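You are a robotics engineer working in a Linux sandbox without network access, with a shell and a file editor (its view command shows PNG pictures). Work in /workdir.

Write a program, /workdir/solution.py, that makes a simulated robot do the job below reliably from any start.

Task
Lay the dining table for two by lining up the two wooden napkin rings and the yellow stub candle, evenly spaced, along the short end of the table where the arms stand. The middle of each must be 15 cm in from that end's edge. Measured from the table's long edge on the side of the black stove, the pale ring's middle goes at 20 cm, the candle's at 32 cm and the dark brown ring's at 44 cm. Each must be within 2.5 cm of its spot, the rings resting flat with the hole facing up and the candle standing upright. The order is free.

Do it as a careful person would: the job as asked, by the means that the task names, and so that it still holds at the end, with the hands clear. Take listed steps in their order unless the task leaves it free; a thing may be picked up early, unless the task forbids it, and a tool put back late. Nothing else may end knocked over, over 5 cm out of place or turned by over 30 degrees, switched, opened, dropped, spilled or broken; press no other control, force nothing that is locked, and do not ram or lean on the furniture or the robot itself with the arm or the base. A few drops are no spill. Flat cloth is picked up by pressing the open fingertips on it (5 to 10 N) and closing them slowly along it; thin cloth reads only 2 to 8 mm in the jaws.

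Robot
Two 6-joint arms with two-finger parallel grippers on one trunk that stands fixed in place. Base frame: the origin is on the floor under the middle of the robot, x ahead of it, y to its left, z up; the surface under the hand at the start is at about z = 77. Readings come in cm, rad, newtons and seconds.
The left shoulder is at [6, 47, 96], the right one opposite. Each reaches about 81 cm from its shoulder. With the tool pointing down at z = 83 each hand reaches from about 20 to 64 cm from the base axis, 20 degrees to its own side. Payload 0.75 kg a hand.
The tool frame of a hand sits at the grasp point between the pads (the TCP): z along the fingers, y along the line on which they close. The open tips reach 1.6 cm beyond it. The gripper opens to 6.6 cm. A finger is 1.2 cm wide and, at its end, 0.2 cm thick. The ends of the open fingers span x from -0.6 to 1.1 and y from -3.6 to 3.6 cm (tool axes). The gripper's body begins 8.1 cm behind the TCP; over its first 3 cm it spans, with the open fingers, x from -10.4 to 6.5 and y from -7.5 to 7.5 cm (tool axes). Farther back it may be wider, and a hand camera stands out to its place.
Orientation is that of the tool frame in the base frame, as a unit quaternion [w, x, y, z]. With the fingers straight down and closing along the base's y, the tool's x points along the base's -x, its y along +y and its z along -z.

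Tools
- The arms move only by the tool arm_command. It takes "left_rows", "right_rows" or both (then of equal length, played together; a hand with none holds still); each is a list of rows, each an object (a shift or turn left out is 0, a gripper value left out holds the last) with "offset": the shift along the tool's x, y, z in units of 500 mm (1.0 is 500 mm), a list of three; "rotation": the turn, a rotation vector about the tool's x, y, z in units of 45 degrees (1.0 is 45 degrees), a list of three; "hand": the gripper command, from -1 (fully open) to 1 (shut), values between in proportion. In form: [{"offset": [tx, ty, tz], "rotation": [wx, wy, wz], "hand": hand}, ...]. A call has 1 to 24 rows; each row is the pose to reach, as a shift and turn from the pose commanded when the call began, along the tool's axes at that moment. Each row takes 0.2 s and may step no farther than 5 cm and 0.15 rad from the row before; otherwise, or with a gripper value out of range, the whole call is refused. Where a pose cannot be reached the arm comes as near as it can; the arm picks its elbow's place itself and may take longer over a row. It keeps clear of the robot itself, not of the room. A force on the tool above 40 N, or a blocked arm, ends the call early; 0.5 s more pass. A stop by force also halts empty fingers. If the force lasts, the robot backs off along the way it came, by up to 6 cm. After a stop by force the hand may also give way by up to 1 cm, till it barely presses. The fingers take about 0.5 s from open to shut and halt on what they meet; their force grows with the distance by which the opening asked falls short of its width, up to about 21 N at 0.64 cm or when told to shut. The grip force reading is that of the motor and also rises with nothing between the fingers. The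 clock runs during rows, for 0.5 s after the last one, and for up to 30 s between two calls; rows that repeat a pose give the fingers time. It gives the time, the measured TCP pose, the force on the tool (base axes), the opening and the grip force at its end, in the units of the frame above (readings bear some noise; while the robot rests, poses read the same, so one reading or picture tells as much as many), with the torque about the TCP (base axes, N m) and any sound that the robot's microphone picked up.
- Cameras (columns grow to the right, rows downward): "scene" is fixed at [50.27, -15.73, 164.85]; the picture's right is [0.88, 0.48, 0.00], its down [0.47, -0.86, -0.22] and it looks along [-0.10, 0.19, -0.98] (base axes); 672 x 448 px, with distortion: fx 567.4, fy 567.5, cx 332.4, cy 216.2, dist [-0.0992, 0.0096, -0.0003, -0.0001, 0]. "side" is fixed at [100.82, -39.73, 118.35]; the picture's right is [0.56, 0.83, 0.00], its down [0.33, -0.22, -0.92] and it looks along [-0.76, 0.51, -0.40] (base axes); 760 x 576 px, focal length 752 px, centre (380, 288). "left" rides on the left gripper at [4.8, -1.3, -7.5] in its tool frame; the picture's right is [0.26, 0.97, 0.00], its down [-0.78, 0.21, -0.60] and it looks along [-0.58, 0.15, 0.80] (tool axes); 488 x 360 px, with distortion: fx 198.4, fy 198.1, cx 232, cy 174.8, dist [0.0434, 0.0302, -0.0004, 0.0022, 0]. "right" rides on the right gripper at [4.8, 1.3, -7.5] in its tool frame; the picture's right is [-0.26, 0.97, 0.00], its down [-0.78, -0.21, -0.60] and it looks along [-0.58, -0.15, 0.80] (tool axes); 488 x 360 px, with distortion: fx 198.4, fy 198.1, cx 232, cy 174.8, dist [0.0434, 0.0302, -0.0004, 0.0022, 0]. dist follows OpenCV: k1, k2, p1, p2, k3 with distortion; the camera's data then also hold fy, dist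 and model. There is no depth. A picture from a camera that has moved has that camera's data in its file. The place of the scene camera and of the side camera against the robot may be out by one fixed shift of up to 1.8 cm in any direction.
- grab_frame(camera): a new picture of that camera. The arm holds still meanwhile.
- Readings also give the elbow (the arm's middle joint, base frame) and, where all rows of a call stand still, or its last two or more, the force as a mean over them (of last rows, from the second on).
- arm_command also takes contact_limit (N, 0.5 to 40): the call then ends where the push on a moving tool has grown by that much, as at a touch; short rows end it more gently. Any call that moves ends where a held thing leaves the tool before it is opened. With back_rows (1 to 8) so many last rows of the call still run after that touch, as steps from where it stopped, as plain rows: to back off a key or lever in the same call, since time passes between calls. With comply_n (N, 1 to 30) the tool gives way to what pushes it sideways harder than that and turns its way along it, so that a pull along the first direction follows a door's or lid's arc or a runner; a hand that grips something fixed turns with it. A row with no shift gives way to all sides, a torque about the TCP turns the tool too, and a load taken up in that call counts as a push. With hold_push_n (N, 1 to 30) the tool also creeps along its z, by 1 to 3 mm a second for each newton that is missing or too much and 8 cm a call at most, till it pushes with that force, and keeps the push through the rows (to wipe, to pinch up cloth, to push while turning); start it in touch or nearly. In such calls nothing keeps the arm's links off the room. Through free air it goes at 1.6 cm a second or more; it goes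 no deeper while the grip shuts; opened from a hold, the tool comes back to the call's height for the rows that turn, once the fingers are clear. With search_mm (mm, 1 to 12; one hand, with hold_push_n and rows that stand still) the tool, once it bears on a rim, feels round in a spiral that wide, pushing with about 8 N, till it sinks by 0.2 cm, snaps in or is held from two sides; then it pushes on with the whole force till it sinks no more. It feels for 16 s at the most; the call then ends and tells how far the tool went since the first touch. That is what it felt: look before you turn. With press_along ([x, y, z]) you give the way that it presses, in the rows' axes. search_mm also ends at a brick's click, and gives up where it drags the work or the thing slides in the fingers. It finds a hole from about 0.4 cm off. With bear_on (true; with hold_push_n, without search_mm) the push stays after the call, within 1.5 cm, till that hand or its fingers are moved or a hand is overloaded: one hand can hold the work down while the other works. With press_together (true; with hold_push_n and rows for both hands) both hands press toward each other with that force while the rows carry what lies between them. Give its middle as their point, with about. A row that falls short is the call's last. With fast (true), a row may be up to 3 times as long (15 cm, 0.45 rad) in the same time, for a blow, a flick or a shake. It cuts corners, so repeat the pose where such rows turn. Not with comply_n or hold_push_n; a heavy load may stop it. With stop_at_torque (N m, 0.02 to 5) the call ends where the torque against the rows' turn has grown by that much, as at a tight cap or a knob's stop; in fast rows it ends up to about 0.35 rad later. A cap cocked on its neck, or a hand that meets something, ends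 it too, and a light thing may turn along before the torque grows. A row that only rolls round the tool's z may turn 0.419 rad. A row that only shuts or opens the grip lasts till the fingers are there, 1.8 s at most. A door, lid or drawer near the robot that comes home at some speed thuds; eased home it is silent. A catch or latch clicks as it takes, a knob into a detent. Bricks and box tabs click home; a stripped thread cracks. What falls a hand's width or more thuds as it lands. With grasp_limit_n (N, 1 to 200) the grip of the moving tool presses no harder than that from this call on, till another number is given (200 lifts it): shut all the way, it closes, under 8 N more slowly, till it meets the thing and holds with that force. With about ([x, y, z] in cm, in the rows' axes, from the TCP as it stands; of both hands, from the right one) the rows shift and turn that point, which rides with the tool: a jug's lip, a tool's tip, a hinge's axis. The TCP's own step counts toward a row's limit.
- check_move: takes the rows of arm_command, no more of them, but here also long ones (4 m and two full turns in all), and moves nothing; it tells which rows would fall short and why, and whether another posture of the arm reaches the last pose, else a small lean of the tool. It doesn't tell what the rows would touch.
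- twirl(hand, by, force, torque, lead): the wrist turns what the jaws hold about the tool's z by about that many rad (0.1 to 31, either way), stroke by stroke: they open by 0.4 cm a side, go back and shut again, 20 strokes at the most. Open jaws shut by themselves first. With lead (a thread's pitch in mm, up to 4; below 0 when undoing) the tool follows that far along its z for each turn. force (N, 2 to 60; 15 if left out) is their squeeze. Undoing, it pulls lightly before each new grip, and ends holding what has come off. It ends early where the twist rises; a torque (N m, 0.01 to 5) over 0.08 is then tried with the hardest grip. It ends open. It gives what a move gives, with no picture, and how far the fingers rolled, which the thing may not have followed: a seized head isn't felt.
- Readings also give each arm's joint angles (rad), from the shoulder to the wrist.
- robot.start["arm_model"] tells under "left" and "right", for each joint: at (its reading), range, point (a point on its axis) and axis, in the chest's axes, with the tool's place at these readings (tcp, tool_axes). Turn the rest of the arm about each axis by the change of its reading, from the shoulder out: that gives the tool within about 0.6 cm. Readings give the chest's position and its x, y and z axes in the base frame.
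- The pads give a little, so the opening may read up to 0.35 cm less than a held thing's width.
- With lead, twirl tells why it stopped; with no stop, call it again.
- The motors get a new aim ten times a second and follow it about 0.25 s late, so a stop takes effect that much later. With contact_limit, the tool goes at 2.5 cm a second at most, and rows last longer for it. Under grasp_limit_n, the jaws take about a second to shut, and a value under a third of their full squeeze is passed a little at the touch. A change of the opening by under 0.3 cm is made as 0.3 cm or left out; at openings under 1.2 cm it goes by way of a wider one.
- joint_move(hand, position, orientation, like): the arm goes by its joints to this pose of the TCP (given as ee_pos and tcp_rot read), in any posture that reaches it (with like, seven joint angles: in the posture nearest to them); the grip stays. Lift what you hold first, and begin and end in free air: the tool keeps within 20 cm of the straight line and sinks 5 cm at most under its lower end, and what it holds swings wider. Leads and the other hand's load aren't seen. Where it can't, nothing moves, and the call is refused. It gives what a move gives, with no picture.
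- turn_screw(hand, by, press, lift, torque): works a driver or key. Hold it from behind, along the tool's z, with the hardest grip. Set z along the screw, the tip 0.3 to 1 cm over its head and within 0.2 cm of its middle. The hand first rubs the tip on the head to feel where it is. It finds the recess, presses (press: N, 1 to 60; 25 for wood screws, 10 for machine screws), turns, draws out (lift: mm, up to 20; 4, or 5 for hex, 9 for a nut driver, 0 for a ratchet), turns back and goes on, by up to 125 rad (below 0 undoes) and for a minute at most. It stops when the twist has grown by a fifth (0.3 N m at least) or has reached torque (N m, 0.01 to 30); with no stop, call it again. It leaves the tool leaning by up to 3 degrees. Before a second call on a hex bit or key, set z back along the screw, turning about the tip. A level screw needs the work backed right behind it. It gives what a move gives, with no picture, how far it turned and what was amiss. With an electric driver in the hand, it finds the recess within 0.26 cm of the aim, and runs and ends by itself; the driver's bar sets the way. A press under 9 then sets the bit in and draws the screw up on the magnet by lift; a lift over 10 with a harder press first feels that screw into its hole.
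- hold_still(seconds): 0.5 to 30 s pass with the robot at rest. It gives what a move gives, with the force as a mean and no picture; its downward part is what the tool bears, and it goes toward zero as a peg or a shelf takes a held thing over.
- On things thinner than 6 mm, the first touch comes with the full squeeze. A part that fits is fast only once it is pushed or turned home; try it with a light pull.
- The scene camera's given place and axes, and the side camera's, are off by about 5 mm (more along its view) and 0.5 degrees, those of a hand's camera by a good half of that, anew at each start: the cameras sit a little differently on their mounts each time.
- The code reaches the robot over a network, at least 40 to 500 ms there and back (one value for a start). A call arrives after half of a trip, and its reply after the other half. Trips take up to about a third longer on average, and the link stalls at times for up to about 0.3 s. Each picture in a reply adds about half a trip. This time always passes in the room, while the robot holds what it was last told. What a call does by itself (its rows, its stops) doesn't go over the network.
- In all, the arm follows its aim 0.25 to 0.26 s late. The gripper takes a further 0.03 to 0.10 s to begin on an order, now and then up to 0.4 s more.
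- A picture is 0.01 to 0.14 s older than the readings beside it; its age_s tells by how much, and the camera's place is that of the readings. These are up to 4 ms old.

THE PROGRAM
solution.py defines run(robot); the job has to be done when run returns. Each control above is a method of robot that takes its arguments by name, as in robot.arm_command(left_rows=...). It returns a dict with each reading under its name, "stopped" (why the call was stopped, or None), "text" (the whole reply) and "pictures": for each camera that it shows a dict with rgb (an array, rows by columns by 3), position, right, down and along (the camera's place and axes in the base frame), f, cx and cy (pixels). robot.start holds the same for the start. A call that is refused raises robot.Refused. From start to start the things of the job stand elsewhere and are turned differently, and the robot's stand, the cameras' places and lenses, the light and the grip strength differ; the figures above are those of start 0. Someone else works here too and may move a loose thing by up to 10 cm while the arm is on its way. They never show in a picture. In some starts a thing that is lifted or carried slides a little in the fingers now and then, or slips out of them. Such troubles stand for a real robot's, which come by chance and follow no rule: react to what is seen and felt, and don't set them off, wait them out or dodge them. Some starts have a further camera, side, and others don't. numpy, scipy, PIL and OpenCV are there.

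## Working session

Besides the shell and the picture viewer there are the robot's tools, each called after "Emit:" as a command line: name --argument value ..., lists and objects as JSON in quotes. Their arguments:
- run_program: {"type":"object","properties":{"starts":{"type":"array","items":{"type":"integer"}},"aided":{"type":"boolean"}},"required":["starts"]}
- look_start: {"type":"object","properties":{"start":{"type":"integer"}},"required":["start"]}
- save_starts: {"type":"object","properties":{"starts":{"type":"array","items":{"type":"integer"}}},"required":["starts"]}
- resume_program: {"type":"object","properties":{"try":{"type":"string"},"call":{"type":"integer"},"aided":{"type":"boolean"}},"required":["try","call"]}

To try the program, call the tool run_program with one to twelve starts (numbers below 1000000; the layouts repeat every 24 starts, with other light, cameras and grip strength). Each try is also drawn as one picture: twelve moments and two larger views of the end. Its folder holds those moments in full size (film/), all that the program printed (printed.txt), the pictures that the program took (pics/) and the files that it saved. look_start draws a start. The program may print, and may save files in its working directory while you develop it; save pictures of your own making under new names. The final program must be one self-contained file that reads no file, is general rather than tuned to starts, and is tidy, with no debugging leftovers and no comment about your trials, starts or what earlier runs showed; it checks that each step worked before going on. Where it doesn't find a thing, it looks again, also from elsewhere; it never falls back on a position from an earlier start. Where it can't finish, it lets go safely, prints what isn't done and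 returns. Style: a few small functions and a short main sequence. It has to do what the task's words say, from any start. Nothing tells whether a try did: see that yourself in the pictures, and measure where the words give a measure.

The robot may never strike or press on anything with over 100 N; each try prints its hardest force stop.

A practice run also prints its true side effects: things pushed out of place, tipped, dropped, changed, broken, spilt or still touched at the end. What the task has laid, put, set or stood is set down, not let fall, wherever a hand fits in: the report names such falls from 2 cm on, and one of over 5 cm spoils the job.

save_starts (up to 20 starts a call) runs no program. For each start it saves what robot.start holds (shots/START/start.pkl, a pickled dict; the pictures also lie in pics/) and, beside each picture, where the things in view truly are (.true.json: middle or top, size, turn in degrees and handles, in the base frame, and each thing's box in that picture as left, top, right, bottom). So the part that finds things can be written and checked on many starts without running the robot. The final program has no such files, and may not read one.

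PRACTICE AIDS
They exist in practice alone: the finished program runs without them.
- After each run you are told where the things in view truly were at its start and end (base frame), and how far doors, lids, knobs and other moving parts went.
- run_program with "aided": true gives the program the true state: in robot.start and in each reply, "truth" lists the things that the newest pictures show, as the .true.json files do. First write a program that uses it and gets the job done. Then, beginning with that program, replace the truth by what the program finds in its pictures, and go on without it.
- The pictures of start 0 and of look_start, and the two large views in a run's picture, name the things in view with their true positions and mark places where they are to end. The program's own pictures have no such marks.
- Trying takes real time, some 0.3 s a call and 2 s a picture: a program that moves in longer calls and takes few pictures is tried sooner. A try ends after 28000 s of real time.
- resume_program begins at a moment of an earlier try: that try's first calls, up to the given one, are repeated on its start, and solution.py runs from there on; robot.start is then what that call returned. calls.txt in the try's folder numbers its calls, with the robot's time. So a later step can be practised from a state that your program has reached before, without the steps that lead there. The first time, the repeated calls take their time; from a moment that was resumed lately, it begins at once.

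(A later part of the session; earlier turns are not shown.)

```bash
cd /workdir/dev; wc -l main.py; cat main.py
```

```text
767 main.py
"""Line up two napkin rings and a candle along the near end of the dining table.

All places are in cm, in the frame of the scene camera's picture of the table top. A hand
finds its true pose in that frame by matching the wood grain in its own picture to that
picture. A tool pose is (x, y, z, yaw, tilt): the jaws close along a level line, and the
fingers lean from straight down by tilt towards the compass direction yaw.
"""
import collections
import contextlib
import itertools

import cv2
import numpy as np
from scipy.optimize import least_squares
from scipy.spatial.transform import Rotation

Kind = collections.namedtuple("Kind", "height radius grip_heights pad_depth")
Move = collections.namedtuple("Move", "cost arm name pick via drop")

# Grip heights are for steep fingers and for the most tilted; pad_depth is from the TCP along them.
RING = Kind(height=2.8, radius=2.3, grip_heights=(2.0, 2.1), pad_depth=0.0)
CANDLE = Kind(height=5.5, radius=2.0, grip_heights=(2.2, 3.2), pad_depth=0.5)
KIND = {"pale ring": RING, "candle": CANDLE, "dark ring": RING}
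FROM_SIDE = {"pale ring": 20.0, "candle": 32.0, "dark ring": 44.0}
INSET = 15.0
TOLERANCE = 2.5
GOOD_ENOUGH = 1.2

TABLE_Z = 77.0
TOP_THICKNESS = 6.0
EDGE_LOSS = 0.4  # the pictures show the long edge this much too far in
FREE_END = 70.0  # the things are sought this far from the table's near right corner, along either edge
CLUTTER_HEIGHT = 32.0
RES = 5.0  # pixels per cm in top views

OPEN, SHUT = -1.0, 1.0
HOVER = 10.0
LIFT = 1.6
SAG = 2.3  # how far friction keeps a hand under its command while the shoulder rises
LOWEST_ELBOW = 4.6  # over the shoulder, where the shoulder joint ends
TILTS = np.radians(np.arange(10, 56, 5))
SWINGS = np.radians(np.arange(-70, 71, 10))  # yaw, counted from the line out of the shoulder
AWKWARD = 40.0  # cost of a plan from which on a detour is considered
UNSAFE = 150.0  # cost from which on a move is not made
# The open gripper as balls (x, y, z, radius) in the tool frame.
GRIPPER = np.array(
    [(0.2, side * y, z, r) for side in (-1, 1)
     for y, z, r in ((3.5, 1.0, 0.8), (4.0, -1.0, 1.3), (4.7, -3.5, 2.0), (5.0, -6.0, 2.2),
                     (5.3, -9.5, 2.6), (1.8, -9.5, 2.6))]
    + [(5.0, 0, -8.2, 2.2), (-7.5, 0, -10.5, 3.3), (0, 0, -14.5, 3.3)])


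class Setback(Exception):
    """A step did not work; the hand withdraws and the table is looked at afresh."""


class OutOfReach(Setback):
    """An arm came only as near to a pose as its joints allow."""


# ---------------------------------------------------------------- pictures

def camera_axes(pic):
    return np.stack([pic["right"], pic["down"], pic["along"]], axis=1)


def moved(pic, shift, turn):
    """The same picture with its camera shifted and turned."""
    axes = {key: turn.apply(pic[key]) for key in ("right", "down", "along")}
    return dict(pic, position=pic["position"] + shift, **axes)


def project(pic, points):
    local = (points - pic["position"]) @ camera_axes(pic)
    depth = np.maximum(local[..., 2], 1e-3)
    x, y = (np.clip(local[..., k] / depth, -1.6, 1.6) for k in (0, 1))
    k1, k2, p1, p2, k3 = pic.get("dist", np.zeros(5))
    r2 = x * x + y * y
    radial = 1 + r2 * (k1 + r2 * (k2 + r2 * k3))
    u = x * radial + 2 * p1 * x * y + p2 * (r2 + 2 * x * x)
    v = y * radial + 2 * p2 * x * y + p1 * (r2 + 2 * y * y)
    return pic["f"] * u + pic["cx"], pic.get("fy", pic["f"]) * v + pic["cy"]


def grid(centre, half_x, half_y):
    steps = [c + np.arange(-half, half, 1 / RES) for c, half in zip(centre, (half_x, half_y))]
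    return np.stack(np.meshgrid(*steps, indexing="ij"), axis=-1)


WORK_AREA = grid((52, 0), 38, 62)


def colours(pic, points):
    """The picture's log colours at these points, and which of them are in view."""
    u, v = project(pic, points)
    rows, cols = pic["rgb"].shape[:2]
    seen = (u > 1) & (u < cols - 2) & (v > 1) & (v < rows - 2)
    maps = [w.reshape(len(w), -1).astype(np.float32) for w in (u, v)]
    rgb = cv2.remap(pic["rgb"].astype(np.float32), *maps, cv2.INTER_LINEAR, borderMode=cv2.BORDER_REPLICATE)
    return np.log(rgb + 8).reshape(points.shape), seen


def lifted(xy, height):
    return np.concatenate([xy, np.full_like(xy[..., :1], TABLE_Z + height)], axis=-1)


def top_view(pic, xy, height=0.0):
    """The level plane at this height over the table, as seen from above."""
    view, seen = colours(pic, lifted(xy, height))
    return cv2.GaussianBlur(view, (0, 0), 0.6), seen


def table_colour(view, seen):
    warm = seen & (view[..., 0] - view[..., 2] > 0.4)
    return np.median(view[warm], axis=0) if warm.any() else np.zeros(3)


# ---------------------------------------------------------------- a hand camera's true pose

def grain(pic, xy):
    """The table's fine pattern from above, and where it can be trusted."""
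    view, seen = top_view(pic, xy)
    steep = np.linalg.norm(xy - pic["position"][:2], axis=-1) < 2.4 * (pic["position"][2] - TABLE_Z)
    green = view[..., 1]
    pattern = cv2.GaussianBlur(green, (0, 0), 0.8) - cv2.GaussianBlur(green, (0, 0), 6.0)
    return pattern, seen & steep & (view[..., 0] - view[..., 2] > 0.15)


def match_grain(pic, scene, reach):
    """Pairs of places: where a patch of table lies by this picture and by the scene picture."""
    span = min(2.4 * (pic["position"][2] - TABLE_Z), 45) + reach
    xy = grid(pic["position"], span, span)
    (own, own_ok), (known, known_ok) = grain(pic, xy), grain(scene, xy)
    half, far = int(2.2 * RES), int(reach * RES)
    rim = half + far
    pairs = []
    for i, j in itertools.product(range(rim, min(own.shape) - rim, int(span / 4) + 1), repeat=2):
        patch = np.s_[i - half:i + half + 1, j - half:j + half + 1]
        if known_ok[i, j] and own_ok[patch].all():
            window = known[i - rim:i + rim + 1, j - rim:j + rim + 1]
            likeness = cv2.matchTemplate(window, own[patch], cv2.TM_CCOEFF_NORMED)
            _, best, _, (dj, di) = cv2.minMaxLoc(likeness)
            if best > 0.6 and 0 < di < 2 * far and 0 < dj < 2 * far:
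                pairs.append((xy[i, j], xy[i + di - far, j + dj - far]))
    return np.array(pairs)


def register(pic, scene):
    """The picture with its camera's pose fitted to the scene picture, or None."""
    def corrected(change):
        return moved(pic, change[:3], Rotation.from_rotvec(change[3:]))

    def misfit(change):
        trial = corrected(change)
        ways = rays @ camera_axes(trial).T
        hits = trial["position"] + ways * (TABLE_Z - trial["position"][2]) / ways[:, 2:]
        return np.r_[(hits[:, :2] - known).ravel(), 0.1 * change[:3], 2 * change[3:]]

    height = pic["position"][2] - TABLE_Z
    for reach in (height / 5, height / 10, 1.0, 0.8):
        pairs = match_grain(pic, scene, max(reach, 0.8))
        if len(pairs) < 20:
            return None
        _, agree = cv2.findHomography(pairs[:, 0], pairs[:, 1], cv2.RANSAC, 0.15 + reach / 15)
        if agree is None or agree.sum() < 12:
            return None
        own, known = pairs[agree.ravel() > 0].transpose(1, 0, 2)
        rays = (lifted(own, 0) - pic["position"]) @ camera_axes(pic)
        pic = corrected(least_squares(misfit, np.zeros(6), loss="soft_l1", f_scale=0.2).x)
    return pic if len(known) >= max(20, 0.5 * len(pairs)) else None


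# ---------------------------------------------------------------- the table and what is on it

def rim_points(pic, axis):
    """Points where the table's wood ends towards -x (axis 0) or towards -y (axis 1)."""
    view, seen = top_view(pic, WORK_AREA)
    redness, warmth = view[..., 0] - view[..., 1], view[..., 1] - view[..., 2]
    wood = seen & (redness > 0.15) & (redness < 0.9) & (warmth > 0.35)
    beyond = seen & ((warmth < 0.35) if axis == 0 else ~wood)
    rim = np.ones_like(wood)
    for k in range(1, 9):
        rim &= np.roll(wood, -k, axis) & np.roll(beyond, k + 1, axis)
    return WORK_AREA[rim & wood & ~np.roll(wood, 1, axis)] - 0.5 / RES


def on_line(points, normal):
    """The points on the best supported line with this normal."""
    points = points[np.argsort(points @ normal)]
    offsets = points @ normal
    counts = np.searchsorted(offsets, offsets + 0.8) - np.arange(len(offsets))
    return points[counts.argmax():][:counts.max()] if len(points) else points


def find_corner(pictures):
    """The table's near right corner and the direction of its long edges, or None."""
    points, camera = rim_points(pictures[0], 0), pictures[0]["position"]
    normals = [np.array([1, slope]) / np.hypot(1, slope) for slope in np.arange(-0.2, 0.2, 0.005)]
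    end = max((on_line(points, normal) for normal in normals), key=len)
    if len(end) < 20 * RES:
        return None
    slope = np.polyfit(end[:, 1], end[:, 0], 1)[0]
    inward, leftward = np.array([[1, -slope], [slope, 1]]) / np.hypot(1, slope)
    near = np.median(end @ inward)
    # A camera outside the table sees the wood end at the underside of the top.
    near += TOP_THICKNESS * max(near - camera[:2] @ inward, 0) / (camera[2] - TABLE_Z)
    points = np.concatenate([rim_points(pic, 1) for pic in pictures])
    side = on_line(points[points @ inward > near], leftward)
    if len(side) < 12 * RES:
        return None
    return near * inward + (np.median(side @ leftward) - EDGE_LOSS) * leftward, inward


def spokes(image, radius, count=16):
    """For every pixel, the image's values on a circle around it."""
    angles = np.arange(count) * 2 * np.pi / count
    shifts = [np.array([[1, 0, radius * RES * np.cos(a)], [0, 1, radius * RES * np.sin(a)]]) for a in angles]
    return np.stack([cv2.warpAffine(image, shift, image.shape[1::-1], borderMode=cv2.BORDER_REPLICATE)
                     for shift in shifts])


def lowest(values, rank):
    return np.partition(values, rank, axis=0)[rank]


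def disc_score(pic, xy):
    """Over 1 at the middle of an even, bright yellow disc with a clear outline."""
    view, seen = top_view(pic, xy, CANDLE.height)
    view = view - table_colour(view, seen)
    weights = np.float32([1, 1, 0.5])
    disc = np.concatenate([spokes(view, 0.8, 8), spokes(view, 1.5)])
    colour = np.median(disc, axis=0)
    unevenness = lowest(np.linalg.norm((disc - colour) * weights, axis=-1), -4)  # the wick aside
    outline = lowest(np.linalg.norm((spokes(view, 2.4) - colour) * weights, axis=-1), 3)
    yellow = (colour[..., 0] > -0.1) & (colour[..., 1] - colour[..., 2] > -0.25)
    return outline / (unevenness + 0.02) / 2.5 * yellow * seen


def ring_score(pic, xy):
    """Over 1 at the middle of a shaded hole in a wooden rim; also the rim's shade against the table."""
    view, seen = top_view(pic, xy, RING.height)
    view = view - table_colour(view, seen)
    hole, rim, around = (spokes(view, radius) for radius in (1.25, 1.85, 2.6))
    red, green, blue = np.moveaxis(rim.mean(axis=0), -1, 0)
    step = lowest((rim - hole)[..., 0], 2)
    ridge = (2 * rim - hole - around)[..., 0].mean(axis=0)
    wooden = (rim[..., 0].min(axis=0) > -0.9) & (abs(red - green) < 0.25) & (green - blue > -0.55)
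    return np.minimum(step / 0.2, 0.7 + ridge / 0.15) * wooden * (hole[..., 0].mean(axis=0) > -1.5) * seen, red


def candle_outline(pic, xy, grow):
    """Points round the outline that a candle at each place, grown by so much, shows to the camera."""
    x, y = (xy[..., k, None] - pic["position"][k] for k in (0, 1))
    tangent = np.pi / 2 + np.arcsin(np.minimum(CANDLE.radius / np.hypot(x, y), 1))
    arc, wall = np.linspace(-0.7, 0.7, 6), np.linspace(0.1, 0.9, 6) * CANDLE.height
    turns = [arc * tangent, tangent + 0 * arc, -tangent + 0 * arc, np.pi + arc * (np.pi - tangent)]
    angles = np.arctan2(y, x) + np.concatenate(turns, axis=-1)
    heights = np.r_[np.full(6, CANDLE.height + grow), wall, wall, np.full(6, -grow)]
    level = xy[..., None, :] + (CANDLE.radius + grow) * np.stack([np.cos(angles), np.sin(angles)], axis=-1)
    return np.concatenate([level, np.broadcast_to(TABLE_Z + heights, angles.shape)[..., None]], axis=-1)


def outline_score(pic, xy):
    """Over 1 where a candle's outline encloses an even ochre. Works from the side, too."""
    (core, _), (inner, seen), (outer, _) = (colours(pic, candle_outline(pic, xy, grow))
                                            for grow in (-0.7, -0.2, 0.2))
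    to_hues = np.array([[1, -1, 0], [0, 0.4, -0.4], [0, 0.25, 0]]).T
    edge, blotch = (np.linalg.norm((inner - other) @ to_hues, axis=-1) for other in (outer, core))
    hues = inner @ to_hues
    redness, warmth, _ = np.moveaxis(np.median(hues, axis=-2), -1, 0)
    uneven = np.minimum(blotch, 0.1) + np.minimum(abs(hues[..., 0] - redness[..., None]), 0.1)
    ochre = (redness > 0.12) & (redness < 0.55) & (warmth > 0.3) & (seen.mean(axis=-1) > 0.8)
    return 1.2 * np.minimum(edge, 0.15).mean(axis=-1) / (uneven.mean(axis=-1) + 0.04) * ochre


def peaks(score, xy):
    """Cell and middle of each peak of a score over 1, the highest first."""
    while score.max() > 1:
        best = np.unravel_index(score.argmax(), score.shape)
        distance = np.linalg.norm(xy - xy[best], axis=-1)
        weights = np.maximum(score - 0.7 * score[best], 0) * (distance < 0.7)
        yield best, np.tensordot(weights, xy, 2) / weights.sum()
        score = score * (distance > 3.5)


def things_in(pic, table):
    """The places of those of the three things that the picture shows."""
    things, free = {}, table.covers(WORK_AREA, depth=FREE_END)
    score, shade = ring_score(pic, WORK_AREA)
    for cell, place in peaks(score * free, WORK_AREA):
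        things.setdefault("pale ring" if shade[cell] > -0.14 else "dark ring", place)
    for cell, place in peaks(disc_score(pic, WORK_AREA) * free, WORK_AREA):
        things.setdefault("candle", place)
    return things


def refind(pic, name, expected):
    """The thing's place by a close hand picture, or None if it is not about where expected."""
    xy = grid(expected, 5, 5)
    if name == "candle":
        score = 0.9 * outline_score(pic, xy) + 0.4 * disc_score(pic, xy)
    else:
        red = top_view(pic, xy, RING.height)[0][..., 0].copy()
        score = lowest(spokes(red, 1.85) - spokes(red, 1.3), 2) / 0.15
    for _, place in peaks(score * (np.linalg.norm(xy - expected, axis=-1) < 2.5), xy):
        return place if np.linalg.norm(place - expected) < 1.3 else None
    return None


class Table:
    """The table's near right corner, its directions, and how far each place is from clutter."""

    def __init__(self, corner, inward):
        self.corner, self.inward = corner, inward
        self.leftward = np.array([-inward[1], inward[0]])
        self.to_clutter = self.to_unseen = None

    def place(self, inset, from_side):
        return self.corner + inset * self.inward + from_side * self.leftward

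    def spot(self, name):
        return self.place(INSET, FROM_SIDE[name])

    def covers(self, xy, margin=1.0, depth=np.inf):
        """Which places are on the table, clear of its edges and no farther from its corner than depth."""
        local = (xy - self.corner) @ np.c_[self.inward, self.leftward]
< truncated lines 329-451 >
...s, table):
    return min((best_move(arm, name, target, things, table) for arm in arms), key=lambda move: move.cost)


def plan_order(arms, todo, things, table):
    """Total cost and first move of the cheapest order that takes each thing straight to its spot."""
    options = []
    for name in todo:
        move = plan_move(arms, name, table.spot(name), things, table)
        rest = [other for other in todo if other != name]
        after = plan_order(arms, rest, {**things, name: table.spot(name)}, table)[0] if rest else 0
        options.append((move.cost + after, move))
    return min(options, key=lambda option: option[0])


def next_move(arms, todo, things, table):
    """The first move of the best order; where that is awkward, one that sets a thing aside first."""
    total, first = plan_order(arms, todo, things, table)
    for name, inset, from_side in itertools.product(todo, (8, 15, 23), (26, 38, 50)):
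        if total < AWKWARD:
            break
        aside = table.place(inset, from_side)
        move = plan_move(arms, name, aside, things, table)
        cost = move.cost + AWKWARD / 2
        if cost < total:
            cost += plan_order(arms, todo, {**things, name: aside}, table)[0]
        if cost < total:
            total, first = cost, move
    return first


# ---------------------------------------------------------------- the arms

class Arm:
    def __init__(self, robot, side):
        self.robot, self.side = robot, side
        model = robot.start["arm_model"][side]
        joints = np.array([model["point"][k] for k in (1, 3, 5)] + [model["tcp"]])
        self.shoulder = joints[0] + robot.start["chest position"]
        self.links = np.linalg.norm(np.diff(joints, axis=0), axis=1)
        self.shift, self.turn = np.zeros(3), Rotation.identity()  # from pose as read to true pose
        self.grip = OPEN
        self.read(robot.start)
        self.aim = self.position, self.rotation
        self.pose = self.true_pose()
        home = np.array([9.0, 0.42 * self.shoulder[1]])
        self.rest = np.r_[home, TABLE_Z + 28, self.bearing(home), 0]

    def read(self, reply):
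        self.position = np.array(reply[self.side + "_ee_pos"], float)
        self.rotation = Rotation.from_quat(np.roll(reply[self.side + "_tcp_rot"], -1))
        self.opening = reply[self.side + "_opening"]
        self.joints = reply[self.side + "_joint angles"]  # DEBUG

    def true_pose(self):
        _, across, along = (self.turn * self.rotation).as_matrix().T
        yaw = np.arctan2(-across[0], across[1])
        tilt = np.arctan2(along[:2] @ [np.cos(yaw), np.sin(yaw)], -along[2])
        return np.r_[self.position + self.shift, yaw, tilt]

    def bearing(self, place):
        return np.arctan2(place[1] - self.shoulder[1], place[0] - self.shoulder[0])

    def body(self, poses):
        """Balls that cover gripper and forearm, their radii, the reach to spare, the wrist's bend."""
        upper, fore, hand = self.links
        axes = tool_axes(poses)
        wrist = poses[..., :3] - hand * axes[..., 2]
        line = wrist - self.shoulder - self.shift
        length = np.linalg.norm(line, axis=-1, keepdims=True)
        line = line / length
        up = ([0, 0, 1] - line[..., 2:] * line) / np.sqrt(1 - line[..., 2:] ** 2)
        along = np.clip((length ** 2 + fore ** 2 - upper ** 2) / (2 * length), -fore, fore)
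        across = np.sqrt(fore ** 2 - along ** 2)
        forearm, under = along * line - across * up, -(across * line + along * up) / fore
        bend = np.degrees(np.arcsin(np.clip((under * axes[..., 2]).sum(axis=-1), -1, 1)))
        shares = np.linspace(0, 1, 9)[:, None]
        balls = np.concatenate([poses[..., None, :3] + GRIPPER[:, :3] @ np.swapaxes(axes, -1, -2),
                                wrist[..., None, :] - shares * forearm[..., None, :]], axis=-2)
        radii = np.r_[GRIPPER[:, 3], np.full(len(shares), 3.3)]
        elbow_room = (wrist - forearm - self.shoulder - self.shift)[..., 2] - LOWEST_ELBOW
        return balls, radii, np.minimum(upper + fore - length[..., 0], elbow_room), bend

    def command(self, aims):
        """One call of the robot, through poses in the frame of the readings."""
        back = self.aim[1].inv()
        rows = [{"offset": (back.apply(position - self.aim[0]) / 50).tolist(),
                 "rotation": ((back * rotation).as_rotvec() / (np.pi / 4)).tolist(),
                 "hand": self.grip} for position, rotation in aims]
        try:
            reply = self.robot.arm_command(**{self.side + "_rows": rows})
        except self.robot.Refused as refusal:
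            raise Setback(f"a move was refused: {refusal}") from refusal
        self.read(reply)
        self.aim = aims[-1]
        print(f"   [{reply['time_s']}] {self.side} aim {self.aim[0].round(1)} err {(self.position - self.aim[0]).round(2)} rot {np.degrees((self.rotation * self.aim[1].inv()).as_rotvec()).round(1)} F {reply[self.side + '_ft_force']} op {self.opening} j {self.joints[1]} {reply['stopped']}{' SHORT' * ('out of reach' in reply['text'])}")  # DEBUG
        if reply["stopped"] or "out of reach" in reply["text"]:
            self.aim, self.pose = (self.position, self.rotation), self.true_pose()
            if reply["stopped"]:
                raise Setback(f"the {self.side} arm was stopped: {reply['stopped']}")
            raise OutOfReach(f"the {self.side} arm does not reach far enough")

    def steer(self, targets, step=3.5):
        """Run through poses in the frame of the readings, in rows no longer than step."""
        aims = []
        for (start, facing), (end, rotation) in zip([self.aim] + targets, targets):
            swing = (rotation * facing.inv()).as_rotvec()
            count = int(max(np.linalg.norm(end - start) / step, np.linalg.norm(swing) / 0.11)) + 1
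            aims += [(start + share * (end - start), Rotation.from_rotvec(share * swing) * facing)
                     for share in np.arange(1, count + 1) / count]
        for first in range(0, len(aims), 24):
            self.command(aims[first:first + 24])

    def go(self, *waypoints, step=3.5, lead=(0, 0, 0)):
        """Move the true tool pose along straight lines; lead is added to make up for friction."""
        poses = in_steps((self.pose, *waypoints), lambda way: abs(way[3]) / 0.5)
        self.steer([(pose[:3] - self.shift + lead, self.turn.inv() * Rotation.from_matrix(tool_axes(pose)))
                    for pose in poses], step)
        self.pose = waypoints[-1]

    def settle(self, pose, within=0.35):
        """Go to a pose and push the command on until the readings agree with it."""
        lead = np.zeros(3)
        for _ in range(3):
            with contextlib.suppress(OutOfReach):
                self.go(pose, step=1.0, lead=lead)
            miss = (pose - self.true_pose())[:3]
            if np.linalg.norm(miss) < within:
                break
            if np.linalg.norm(miss) > 2:
                raise Setback(f"the {self.side} hand can't get to its grip")
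            lead = np.clip(lead + 0.9 * miss, -1.3, 1.3)

    def glide(self, *waypoints):
        """Rise to the first pose and move slowly through the others, truly keeping their height."""
        self.go(raised(waypoints[0], SAG), step=1.0)
        sag = np.clip(self.pose[2] - self.true_pose()[2], 1.0, 3.0)
        poses = in_steps(waypoints, lambda way: np.linalg.norm(way * [1, 1, 1, 6, 6]) / 0.7)
        elbow_heights = self.body(np.r_[[waypoints[0]], poses])[0][:, -1, 2]
        reach = np.linalg.norm(poses[:, :2] - self.shoulder[:2], axis=-1)
        poses[:, 2] += 0.85 * sag * (reach / reach[0]) ** 2 * (np.diff(elbow_heights) > 0)
        self.go(*poses)
        print("   lift", round(self.true_pose()[2] - waypoints[-1][2] + LIFT, 2), round(sag, 2))  # DEBUG

    def set_down(self, pose):
        """Go down to a pose, or until the table takes the held thing; ease the push and open."""
        lead = np.clip((pose - self.true_pose())[:3], -0.8, 0.8) * [0.7, 0.7, 0]
        for height in (0.4, -0.5, -1.2):
            self.go(raised(pose, height), step=0.8, lead=lead)
            above = self.true_pose()[2] - pose[2]
            if above < 0.1 or above - height > 1.5:
                break
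        print("   down", round(above, 1))  # DEBUG
        self.steer([(self.position, self.rotation)])
        self.set_grip(OPEN)

    def holds(self):
        return self.grip == SHUT and 3.2 < self.opening < 5.3

    def set_grip(self, grip):
        self.grip = grip
        self.command([self.aim] * 2)

    def park(self):
        """Go back over the stand, out of the scene camera's way."""
        self.go(self.rest)

    def calibrate(self, pic, scene):
        """Learn the true pose from a picture just taken. Gives the picture placed by it, or None."""
        lever = pic["position"] - self.position
        guess = moved(pic, self.shift + self.turn.apply(lever) - lever, self.turn)
        true = register(guess, scene)
        if true is not None:
            self.turn = Rotation.from_matrix(camera_axes(true) @ camera_axes(pic).T)
            self.shift = true["position"] - self.turn.apply(lever) - self.position
        print(f"   {self.side} calibrated {true is not None} {self.shift.round(2)} {np.degrees(self.turn.as_rotvec()).round(1)}")  # DEBUG
        return true or guess, true is not None

    def look(self, scene):
        return self.calibrate(picture(self.robot, self.side), scene)


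def picture(robot, camera):
    return robot.grab_frame(camera=camera)["pictures"][camera]


# ---------------------------------------------------------------- the job

def look_from(arm, place, tilt, scene):
    """A picture from high over a place by the table's near end, or None if it can't be placed."""
    arm.go(np.r_[place, TABLE_Z + 28, arm.bearing(place) / 3, tilt])
    pic, placed = arm.look(scene)
    arm.park()
    return pic if placed else None


def find_table(right, scene):
    pictures = [scene]
    for place in ((33, -22), (38, -30), (30, -12)):
        pictures += filter(None, [look_from(right, place, 0.3, scene)])
        corner = find_corner(pictures)
        if corner:
            return Table(*corner)
    raise Setback("the table's edges were not found")


def find_things(arms, scene, table):
    """The things' places by the scene picture; the hands look for those that it does not show."""
    things = things_in(scene, table)
    for arm, place, tilt in ((arms[0], (35, 5), 0.5), (arms[1], (35, -15), 0.3), (arms[1], (46, 2), 0.5)):
        pic = look_from(arm, place, tilt, scene) if len(things) < len(FROM_SIDE) else None
        if pic is not None:
            things = {**things_in(pic, table), **things}
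    return things


def pick_up(move, place, scene, insist):
    """Take the thing, aiming anew by each look on the way down. Gives the grip pose."""
    arm, name, pose = move.arm, move.name, move.pick
    for share in (0.6, 1.0):  # part of the way out the camera sees more of the table
        arm.go(arm.rest + share * (approach(pose)[0] - arm.rest))
        arm.look(scene)
    for distance in (HOVER, HOVER / 2):
        arm.go(backed(pose, distance), step=2.0)
        found = refind(arm.look(scene)[0], name, place)
        print("   refound", place.round(2), None if found is None else (found - place).round(2))  # DEBUG
        if found is not None:
            pose = grip_pose(name, found, *pose[3:])
        elif not insist:
            raise Setback(f"the {name} is no longer where it was seen")
    arm.settle(pose)
    picture(arm.robot, arm.side)  # DEBUG
    arm.set_grip(SHUT)
    check_hold(move)
    return pose


def check_hold(move):
    if not move.arm.holds():
        raise Setback(f"the {move.name} is not in the fingers")


def put_down(move, pick, scene):
    """Carry the thing low over the table, so that it can't fall far, and stand it on its place."""
    move.arm.glide(*(raised(pose, LIFT) for pose in (pick, move.via, move.drop)))
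    check_hold(move)
    move.arm.look(scene)
    move.arm.set_down(move.drop)


def attempt(step, *arguments):
    """Whether a step ran to its end."""
    try:
        step(*arguments)
    except Setback as trouble:
        print(trouble)
        return False
    return True


def withdraw(arm, name):
    """Set down what the hand may still hold, and take the open hand up and away."""
    if arm.holds():
        attempt(arm.set_down, np.r_[arm.pose[:2], grip_pose(name, arm.pose[:2], *arm.pose[3:])[2:]])
    if arm.grip == SHUT:
        arm.set_grip(OPEN)
    if arm.pose[2] < TABLE_Z + 12:
        arm.go(*retreat(arm.pose), step=2.0)
    arm.park()


def shift_thing(move, place, scene, insist):
    put_down(move, pick_up(move, place, scene, insist), scene)


def misplaced(things, table, allowed):
    return [name for name in FROM_SIDE
            if name not in things or np.linalg.norm(things[name] - table.spot(name)) > allowed]


def lay_table(robot, arms, table):
    """Look, move one thing, and look again, until all are in place. Gives their last places."""
    tried = {}
    for moves_left in range(12, -1, -1):
        scene = picture(robot, "scene")
        things = find_things(arms, scene, table)
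        print("things", {k: v.round(1).tolist() for k, v in things.items()}, {k: round(float(np.linalg.norm(v - table.spot(k))), 2) for k, v in things.items()})  # DEBUG
        todo = [name for name in misplaced(things, table, GOOD_ENOUGH) if name in things]
        if not todo or not moves_left:
            break
        table.map_clutter(scene, things)
        move = next_move(arms, todo, things, table)
        print("plan", round(move.cost, 1), move.arm.side, move.name, np.degrees(move.pick[3:]).round(), np.degrees(move.drop[3:]).round(), move.via[:2].round())  # DEBUG
        if move.cost > UNSAFE:
            print(f"The {move.name} can't be moved without hitting something.")
            break
        place = things[move.name]
        unmoved = np.linalg.norm(place - tried.get(move.name, np.inf)) < 0.3
        tried[move.name] = place
        attempt(shift_thing, move, place, scene, unmoved)
        if not any(attempt(withdraw, move.arm, move.name) for _ in range(3)):
            raise Setback(f"the {move.arm.side} arm can't withdraw")
    return things


def run(robot):
    arms = [Arm(robot, "left"), Arm(robot, "right")]
    try:
        for arm in arms:
            arm.calibrate(robot.start["pictures"][arm.side], robot.start["pictures"]["scene"])
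            arm.park()
        table = find_table(arms[1], picture(robot, "scene"))
        print("corner", table.corner.round(2), table.inward.round(4))  # DEBUG
        things = lay_table(robot, arms, table)
    except Setback as trouble:
        print(f"Not done: the things are not all lined up, as {trouble}.")
        return
    for name in misplaced(things, table, TOLERANCE):
        print(f"Not done: the {name} is", "off its spot." if name in things else "not found upright.")
```

```bash
cd /workdir/dev; sed -n 325,455p main.py; cat logwrap.py; ls /workdir /workdir/dev | head -150
```

```text
        """Which places are on the table, clear of its edges and no farther from its corner than depth."""
        local = (xy - self.corner) @ np.c_[self.inward, self.leftward]
        return (local.min(axis=-1) > margin) & (local.max(axis=-1) < depth)

    def map_clutter(self, scene, things):
        """Take the foot of every large dark or grey patch for something tall."""
        view, seen = top_view(scene, WORK_AREA)
        view = cv2.GaussianBlur(view, (0, 0), 3) - table_colour(view, seen)
        odd = (view[..., 0] < -0.5) | ((view[..., 0] < -0.3) & (view[..., 0] - view[..., 2] < -0.45))
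        odd &= seen & self.covers(WORK_AREA, margin=3)
        for place in things.values():
            odd &= np.linalg.norm(WORK_AREA - place, axis=-1) > 5
        count, labels, stats, _ = cv2.connectedComponentsWithStats(odd.astype(np.uint8))
        away = np.linalg.norm(WORK_AREA - scene["position"][:2], axis=-1)
        feet = np.zeros_like(odd)
        for label in range(1, count):
            if stats[label, cv2.CC_STAT_AREA] > 20 * RES ** 2:
                feet |= (labels == label) & (away < away[labels == label].min() + 11)
        unseen = ~seen & self.covers(WORK_AREA - 5 * self.inward)
        self.to_clutter, self.to_unseen = (
            cv2.distanceTransform((~mask).astype(np.uint8), cv2.DIST_L2, 5).clip(0, 1e3) / RES
            for mask in (feet, unseen))


# ---------------------------------------------------------------- poses and routes

def tool_axes(pose):
    yaw, tilt = pose[..., 3], pose[..., 4]
    z = np.stack([np.sin(tilt) * np.cos(yaw), np.sin(tilt) * np.sin(yaw), -np.cos(tilt)], axis=-1)
    y = np.stack([-np.sin(yaw), np.cos(yaw), np.zeros_like(yaw)], axis=-1)
    return np.stack([np.cross(y, z), y, z], axis=-1)


def backed(pose, distance):
    pose = pose.copy()
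    pose[..., :3] -= distance * tool_axes(pose)[..., 2]
    return pose


def raised(pose, height):
    return pose + [0, 0, height, 0, 0]


def grip_pose(name, place, yaw, tilt):
    height = np.interp(tilt, TILTS[[-4, -1]], KIND[name].grip_heights)
    pose = np.stack(np.broadcast_arrays(*place, TABLE_Z + height, yaw, tilt), axis=-1)
    return backed(pose, KIND[name].pad_depth)


def approach(pose):
    """Waypoints that lead down to a grip pose."""
    return [raised(backed(pose, HOVER), 7), backed(pose, HOVER), pose]


def retreat(pose):
    """Waypoints that lead away from it, straight up at first."""
    return [raised(pose, 7), approach(pose)[0]]


def in_steps(waypoints, steps):
    """Poses along the lines between waypoints; steps tells how many a given way needs."""
    return np.concatenate([np.linspace(a, b, int(steps(b - a)) + 2)[1:] for a, b in zip(waypoints, waypoints[1:])])


def shortfall(values, wanted):
    """The square of how far the least of a route's values stays under the wanted one."""
    return np.maximum(wanted - values.min(axis=0), 0) ** 2


def route_cost(arm, waypoints, others, table, samples=4, carrying=False):
    """For many routes at once: grows near the arm's limits, the other things and the clutter."""
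    poses = in_steps(np.broadcast_arrays(*waypoints), lambda way: samples - 1)
    balls, radii, slack, bend = arm.body(poses)

    def gap(across, top):
        above = np.maximum(balls[..., 2] - TABLE_Z - top, 0)
        return (np.hypot(np.maximum(across, 0), above) - radii).min(axis=-1)

    cost = 0.8 * shortfall(slack, 4.5) + 50 * shortfall(slack, 1.2)
    cost += 0.02 * shortfall(bend, 20) + 0.3 * shortfall(bend, 8)
    cost += 5 * shortfall((balls[..., 2] - radii - TABLE_Z)[..., radii > 2].min(axis=-1), 1.5)
    for name, (x, y) in others.items():
        clear = gap(np.hypot(balls[..., 0] - x, balls[..., 1] - y) - RING.radius, KIND[name].height + 0.5)
        if carrying:
            clear = np.minimum(clear, np.hypot(poses[..., 0] - x, poses[..., 1] - y) - 2 * RING.radius)
        cost += shortfall(clear, 2.5) + 50 * shortfall(clear, 0.7)
    cells = tuple(np.clip(np.rint((balls[..., k] - WORK_AREA[0, 0, k]) * RES).astype(int),
                          0, WORK_AREA.shape[k] - 1) for k in (0, 1))
    clear = gap(table.to_clutter[cells], CLUTTER_HEIGHT)
    cost += shortfall(clear, 4) + 10 * shortfall(clear, 0.5)
    cost += 0.2 * shortfall(gap(table.to_unseen[cells], CLUTTER_HEIGHT), 2)
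    return cost


def grip_cost(arm, poses, others, table):
    swing = abs(poses[..., 3] - arm.bearing(poses[0, 0]))
    cost = route_cost(arm, [arm.rest] + approach(poses) + retreat(poses)[:1], others, table)
    return cost + swing ** 2 + poses[..., 4] ** 2


def best_carry(arm, pick, drop, others, table):
    """Cost and middle waypoint of the best low way between two grip poses, around the other things."""
    way = drop - pick
    aside = np.r_[-way[1], way[0], 0, 0, 0] / max(np.hypot(*way[:2]), 1e-6)
    shares, detours = np.array(list(itertools.product((0.5, 0.25, 0.75), range(-14, 15, 2)))).T
    vias = pick + shares[:, None] * way + detours[:, None] * aside
    route = [raised(pose, LIFT) for pose in (pick, vias, drop)]
    costs = route_cost(arm, route, others, table, samples=10, carrying=True) + 0.05 * abs(detours)
    return costs.min(), vias[costs.argmin()]


def best_move(arm, name, target, things, table):
    """This arm's cheapest Move of a thing to a target. The tilt is kept, so that the thing stays level."""
    others = {other: place for other, place in things.items() if other != name}
    picks, drops = (grip_pose(name, place, arm.bearing(place) + SWINGS, TILTS[:, None])
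                    for place in (things[name], target))
    pick_costs, drop_costs = (grip_cost(arm, poses, others, table) for poses in (picks, drops))
    costs = pick_costs.min(axis=1) + drop_costs.min(axis=1)
    tilt = costs.argmin()
    pick, drop = picks[tilt, pick_costs[tilt].argmin()], drops[tilt, drop_costs[tilt].argmin()]
    carry_cost, via = best_carry(arm, pick, drop, others, table)
    return Move(costs[tilt] + carry_cost, arm, name, pick, via, drop)


def plan_move(arms, name, target, things, table):
    return min((best_move(arm, name, target, things, table) for arm in arms), key=lambda move: move.cost)


def plan_order(arms, todo, things, table):
    """Total cost and first move of the cheapest order that takes each thing straight to its spot."""
    options = []


class _Log:
    """Development only: keeps every call and reply; can feed the first replies from an earlier log."""
    def __init__(s, robot, old=None):
        s.r = robot; s.Refused = robot.Refused
        s.old = old or [('start', {}, robot.start)]
        s.start = s.old[0][2]; s.log = s.old[:1]
    def __getattr__(s, name):
        f = getattr(s.r, name)
        def g(**k):
            i = len(s.log)
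            if i < len(s.old):
                assert s.old[i][0] == name, (i, name, s.old[i][0])
                out = s.old[i][2]
                if i == len(s.old) - 1:
                    print('---- live from here'); exec(_LIVE, globals())
            else:
                out = f(**k)
            s.log.append((name, k, out)); return out
        return g

_RESUME = None
_LIVE = ''
_run = run
def run(robot):
    import pickle, contextlib
    old = pickle.load(open('/workdir/runs/%s/log.pkl' % _RESUME[0], 'rb'))[:_RESUME[1] + 1] if _RESUME else None
    w = _Log(robot, old)
    try:
        with open('dbg.txt', 'w') as f, contextlib.redirect_stdout(f):
            _run(w)
    finally:
        pickle.dump(w.log, open('log.pkl', 'wb'))
/workdir:
dev
pics
runs
shots
solution.py
start0

/workdir/dev:
close.pkl
common.py
ev.py
exp1.py
exp_blind.py
exp_carry.py
exp_topple.py
f.pkl
grips.pkl
logwrap.py
m1.png
m2.png
m_c.png
m_d.png
m_p.png
main.py
main_v1.py
main_v2.py
main_v3.py
main_v4.py
main_v5.py
mkexp.sh
mont.py
p1.py
p2.py
p3.py
replay.py
right.png
scenes.py
score.py
side.png
summ.py
t1.py
t10.py
t11.py
t12.py
t13.py
t14.py
t15.py
t16.py
t17.py
t18.py
t19.py
t2.py
t20.py
t21.py
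t22.py
t23.py
t24.py
t25.py
t26.py
t27.py
t28.py
t29.py
t3.py
t30.py
t4.py
t5.py
t6.py
t7.py
t8.py
t9.py
vis.py
```

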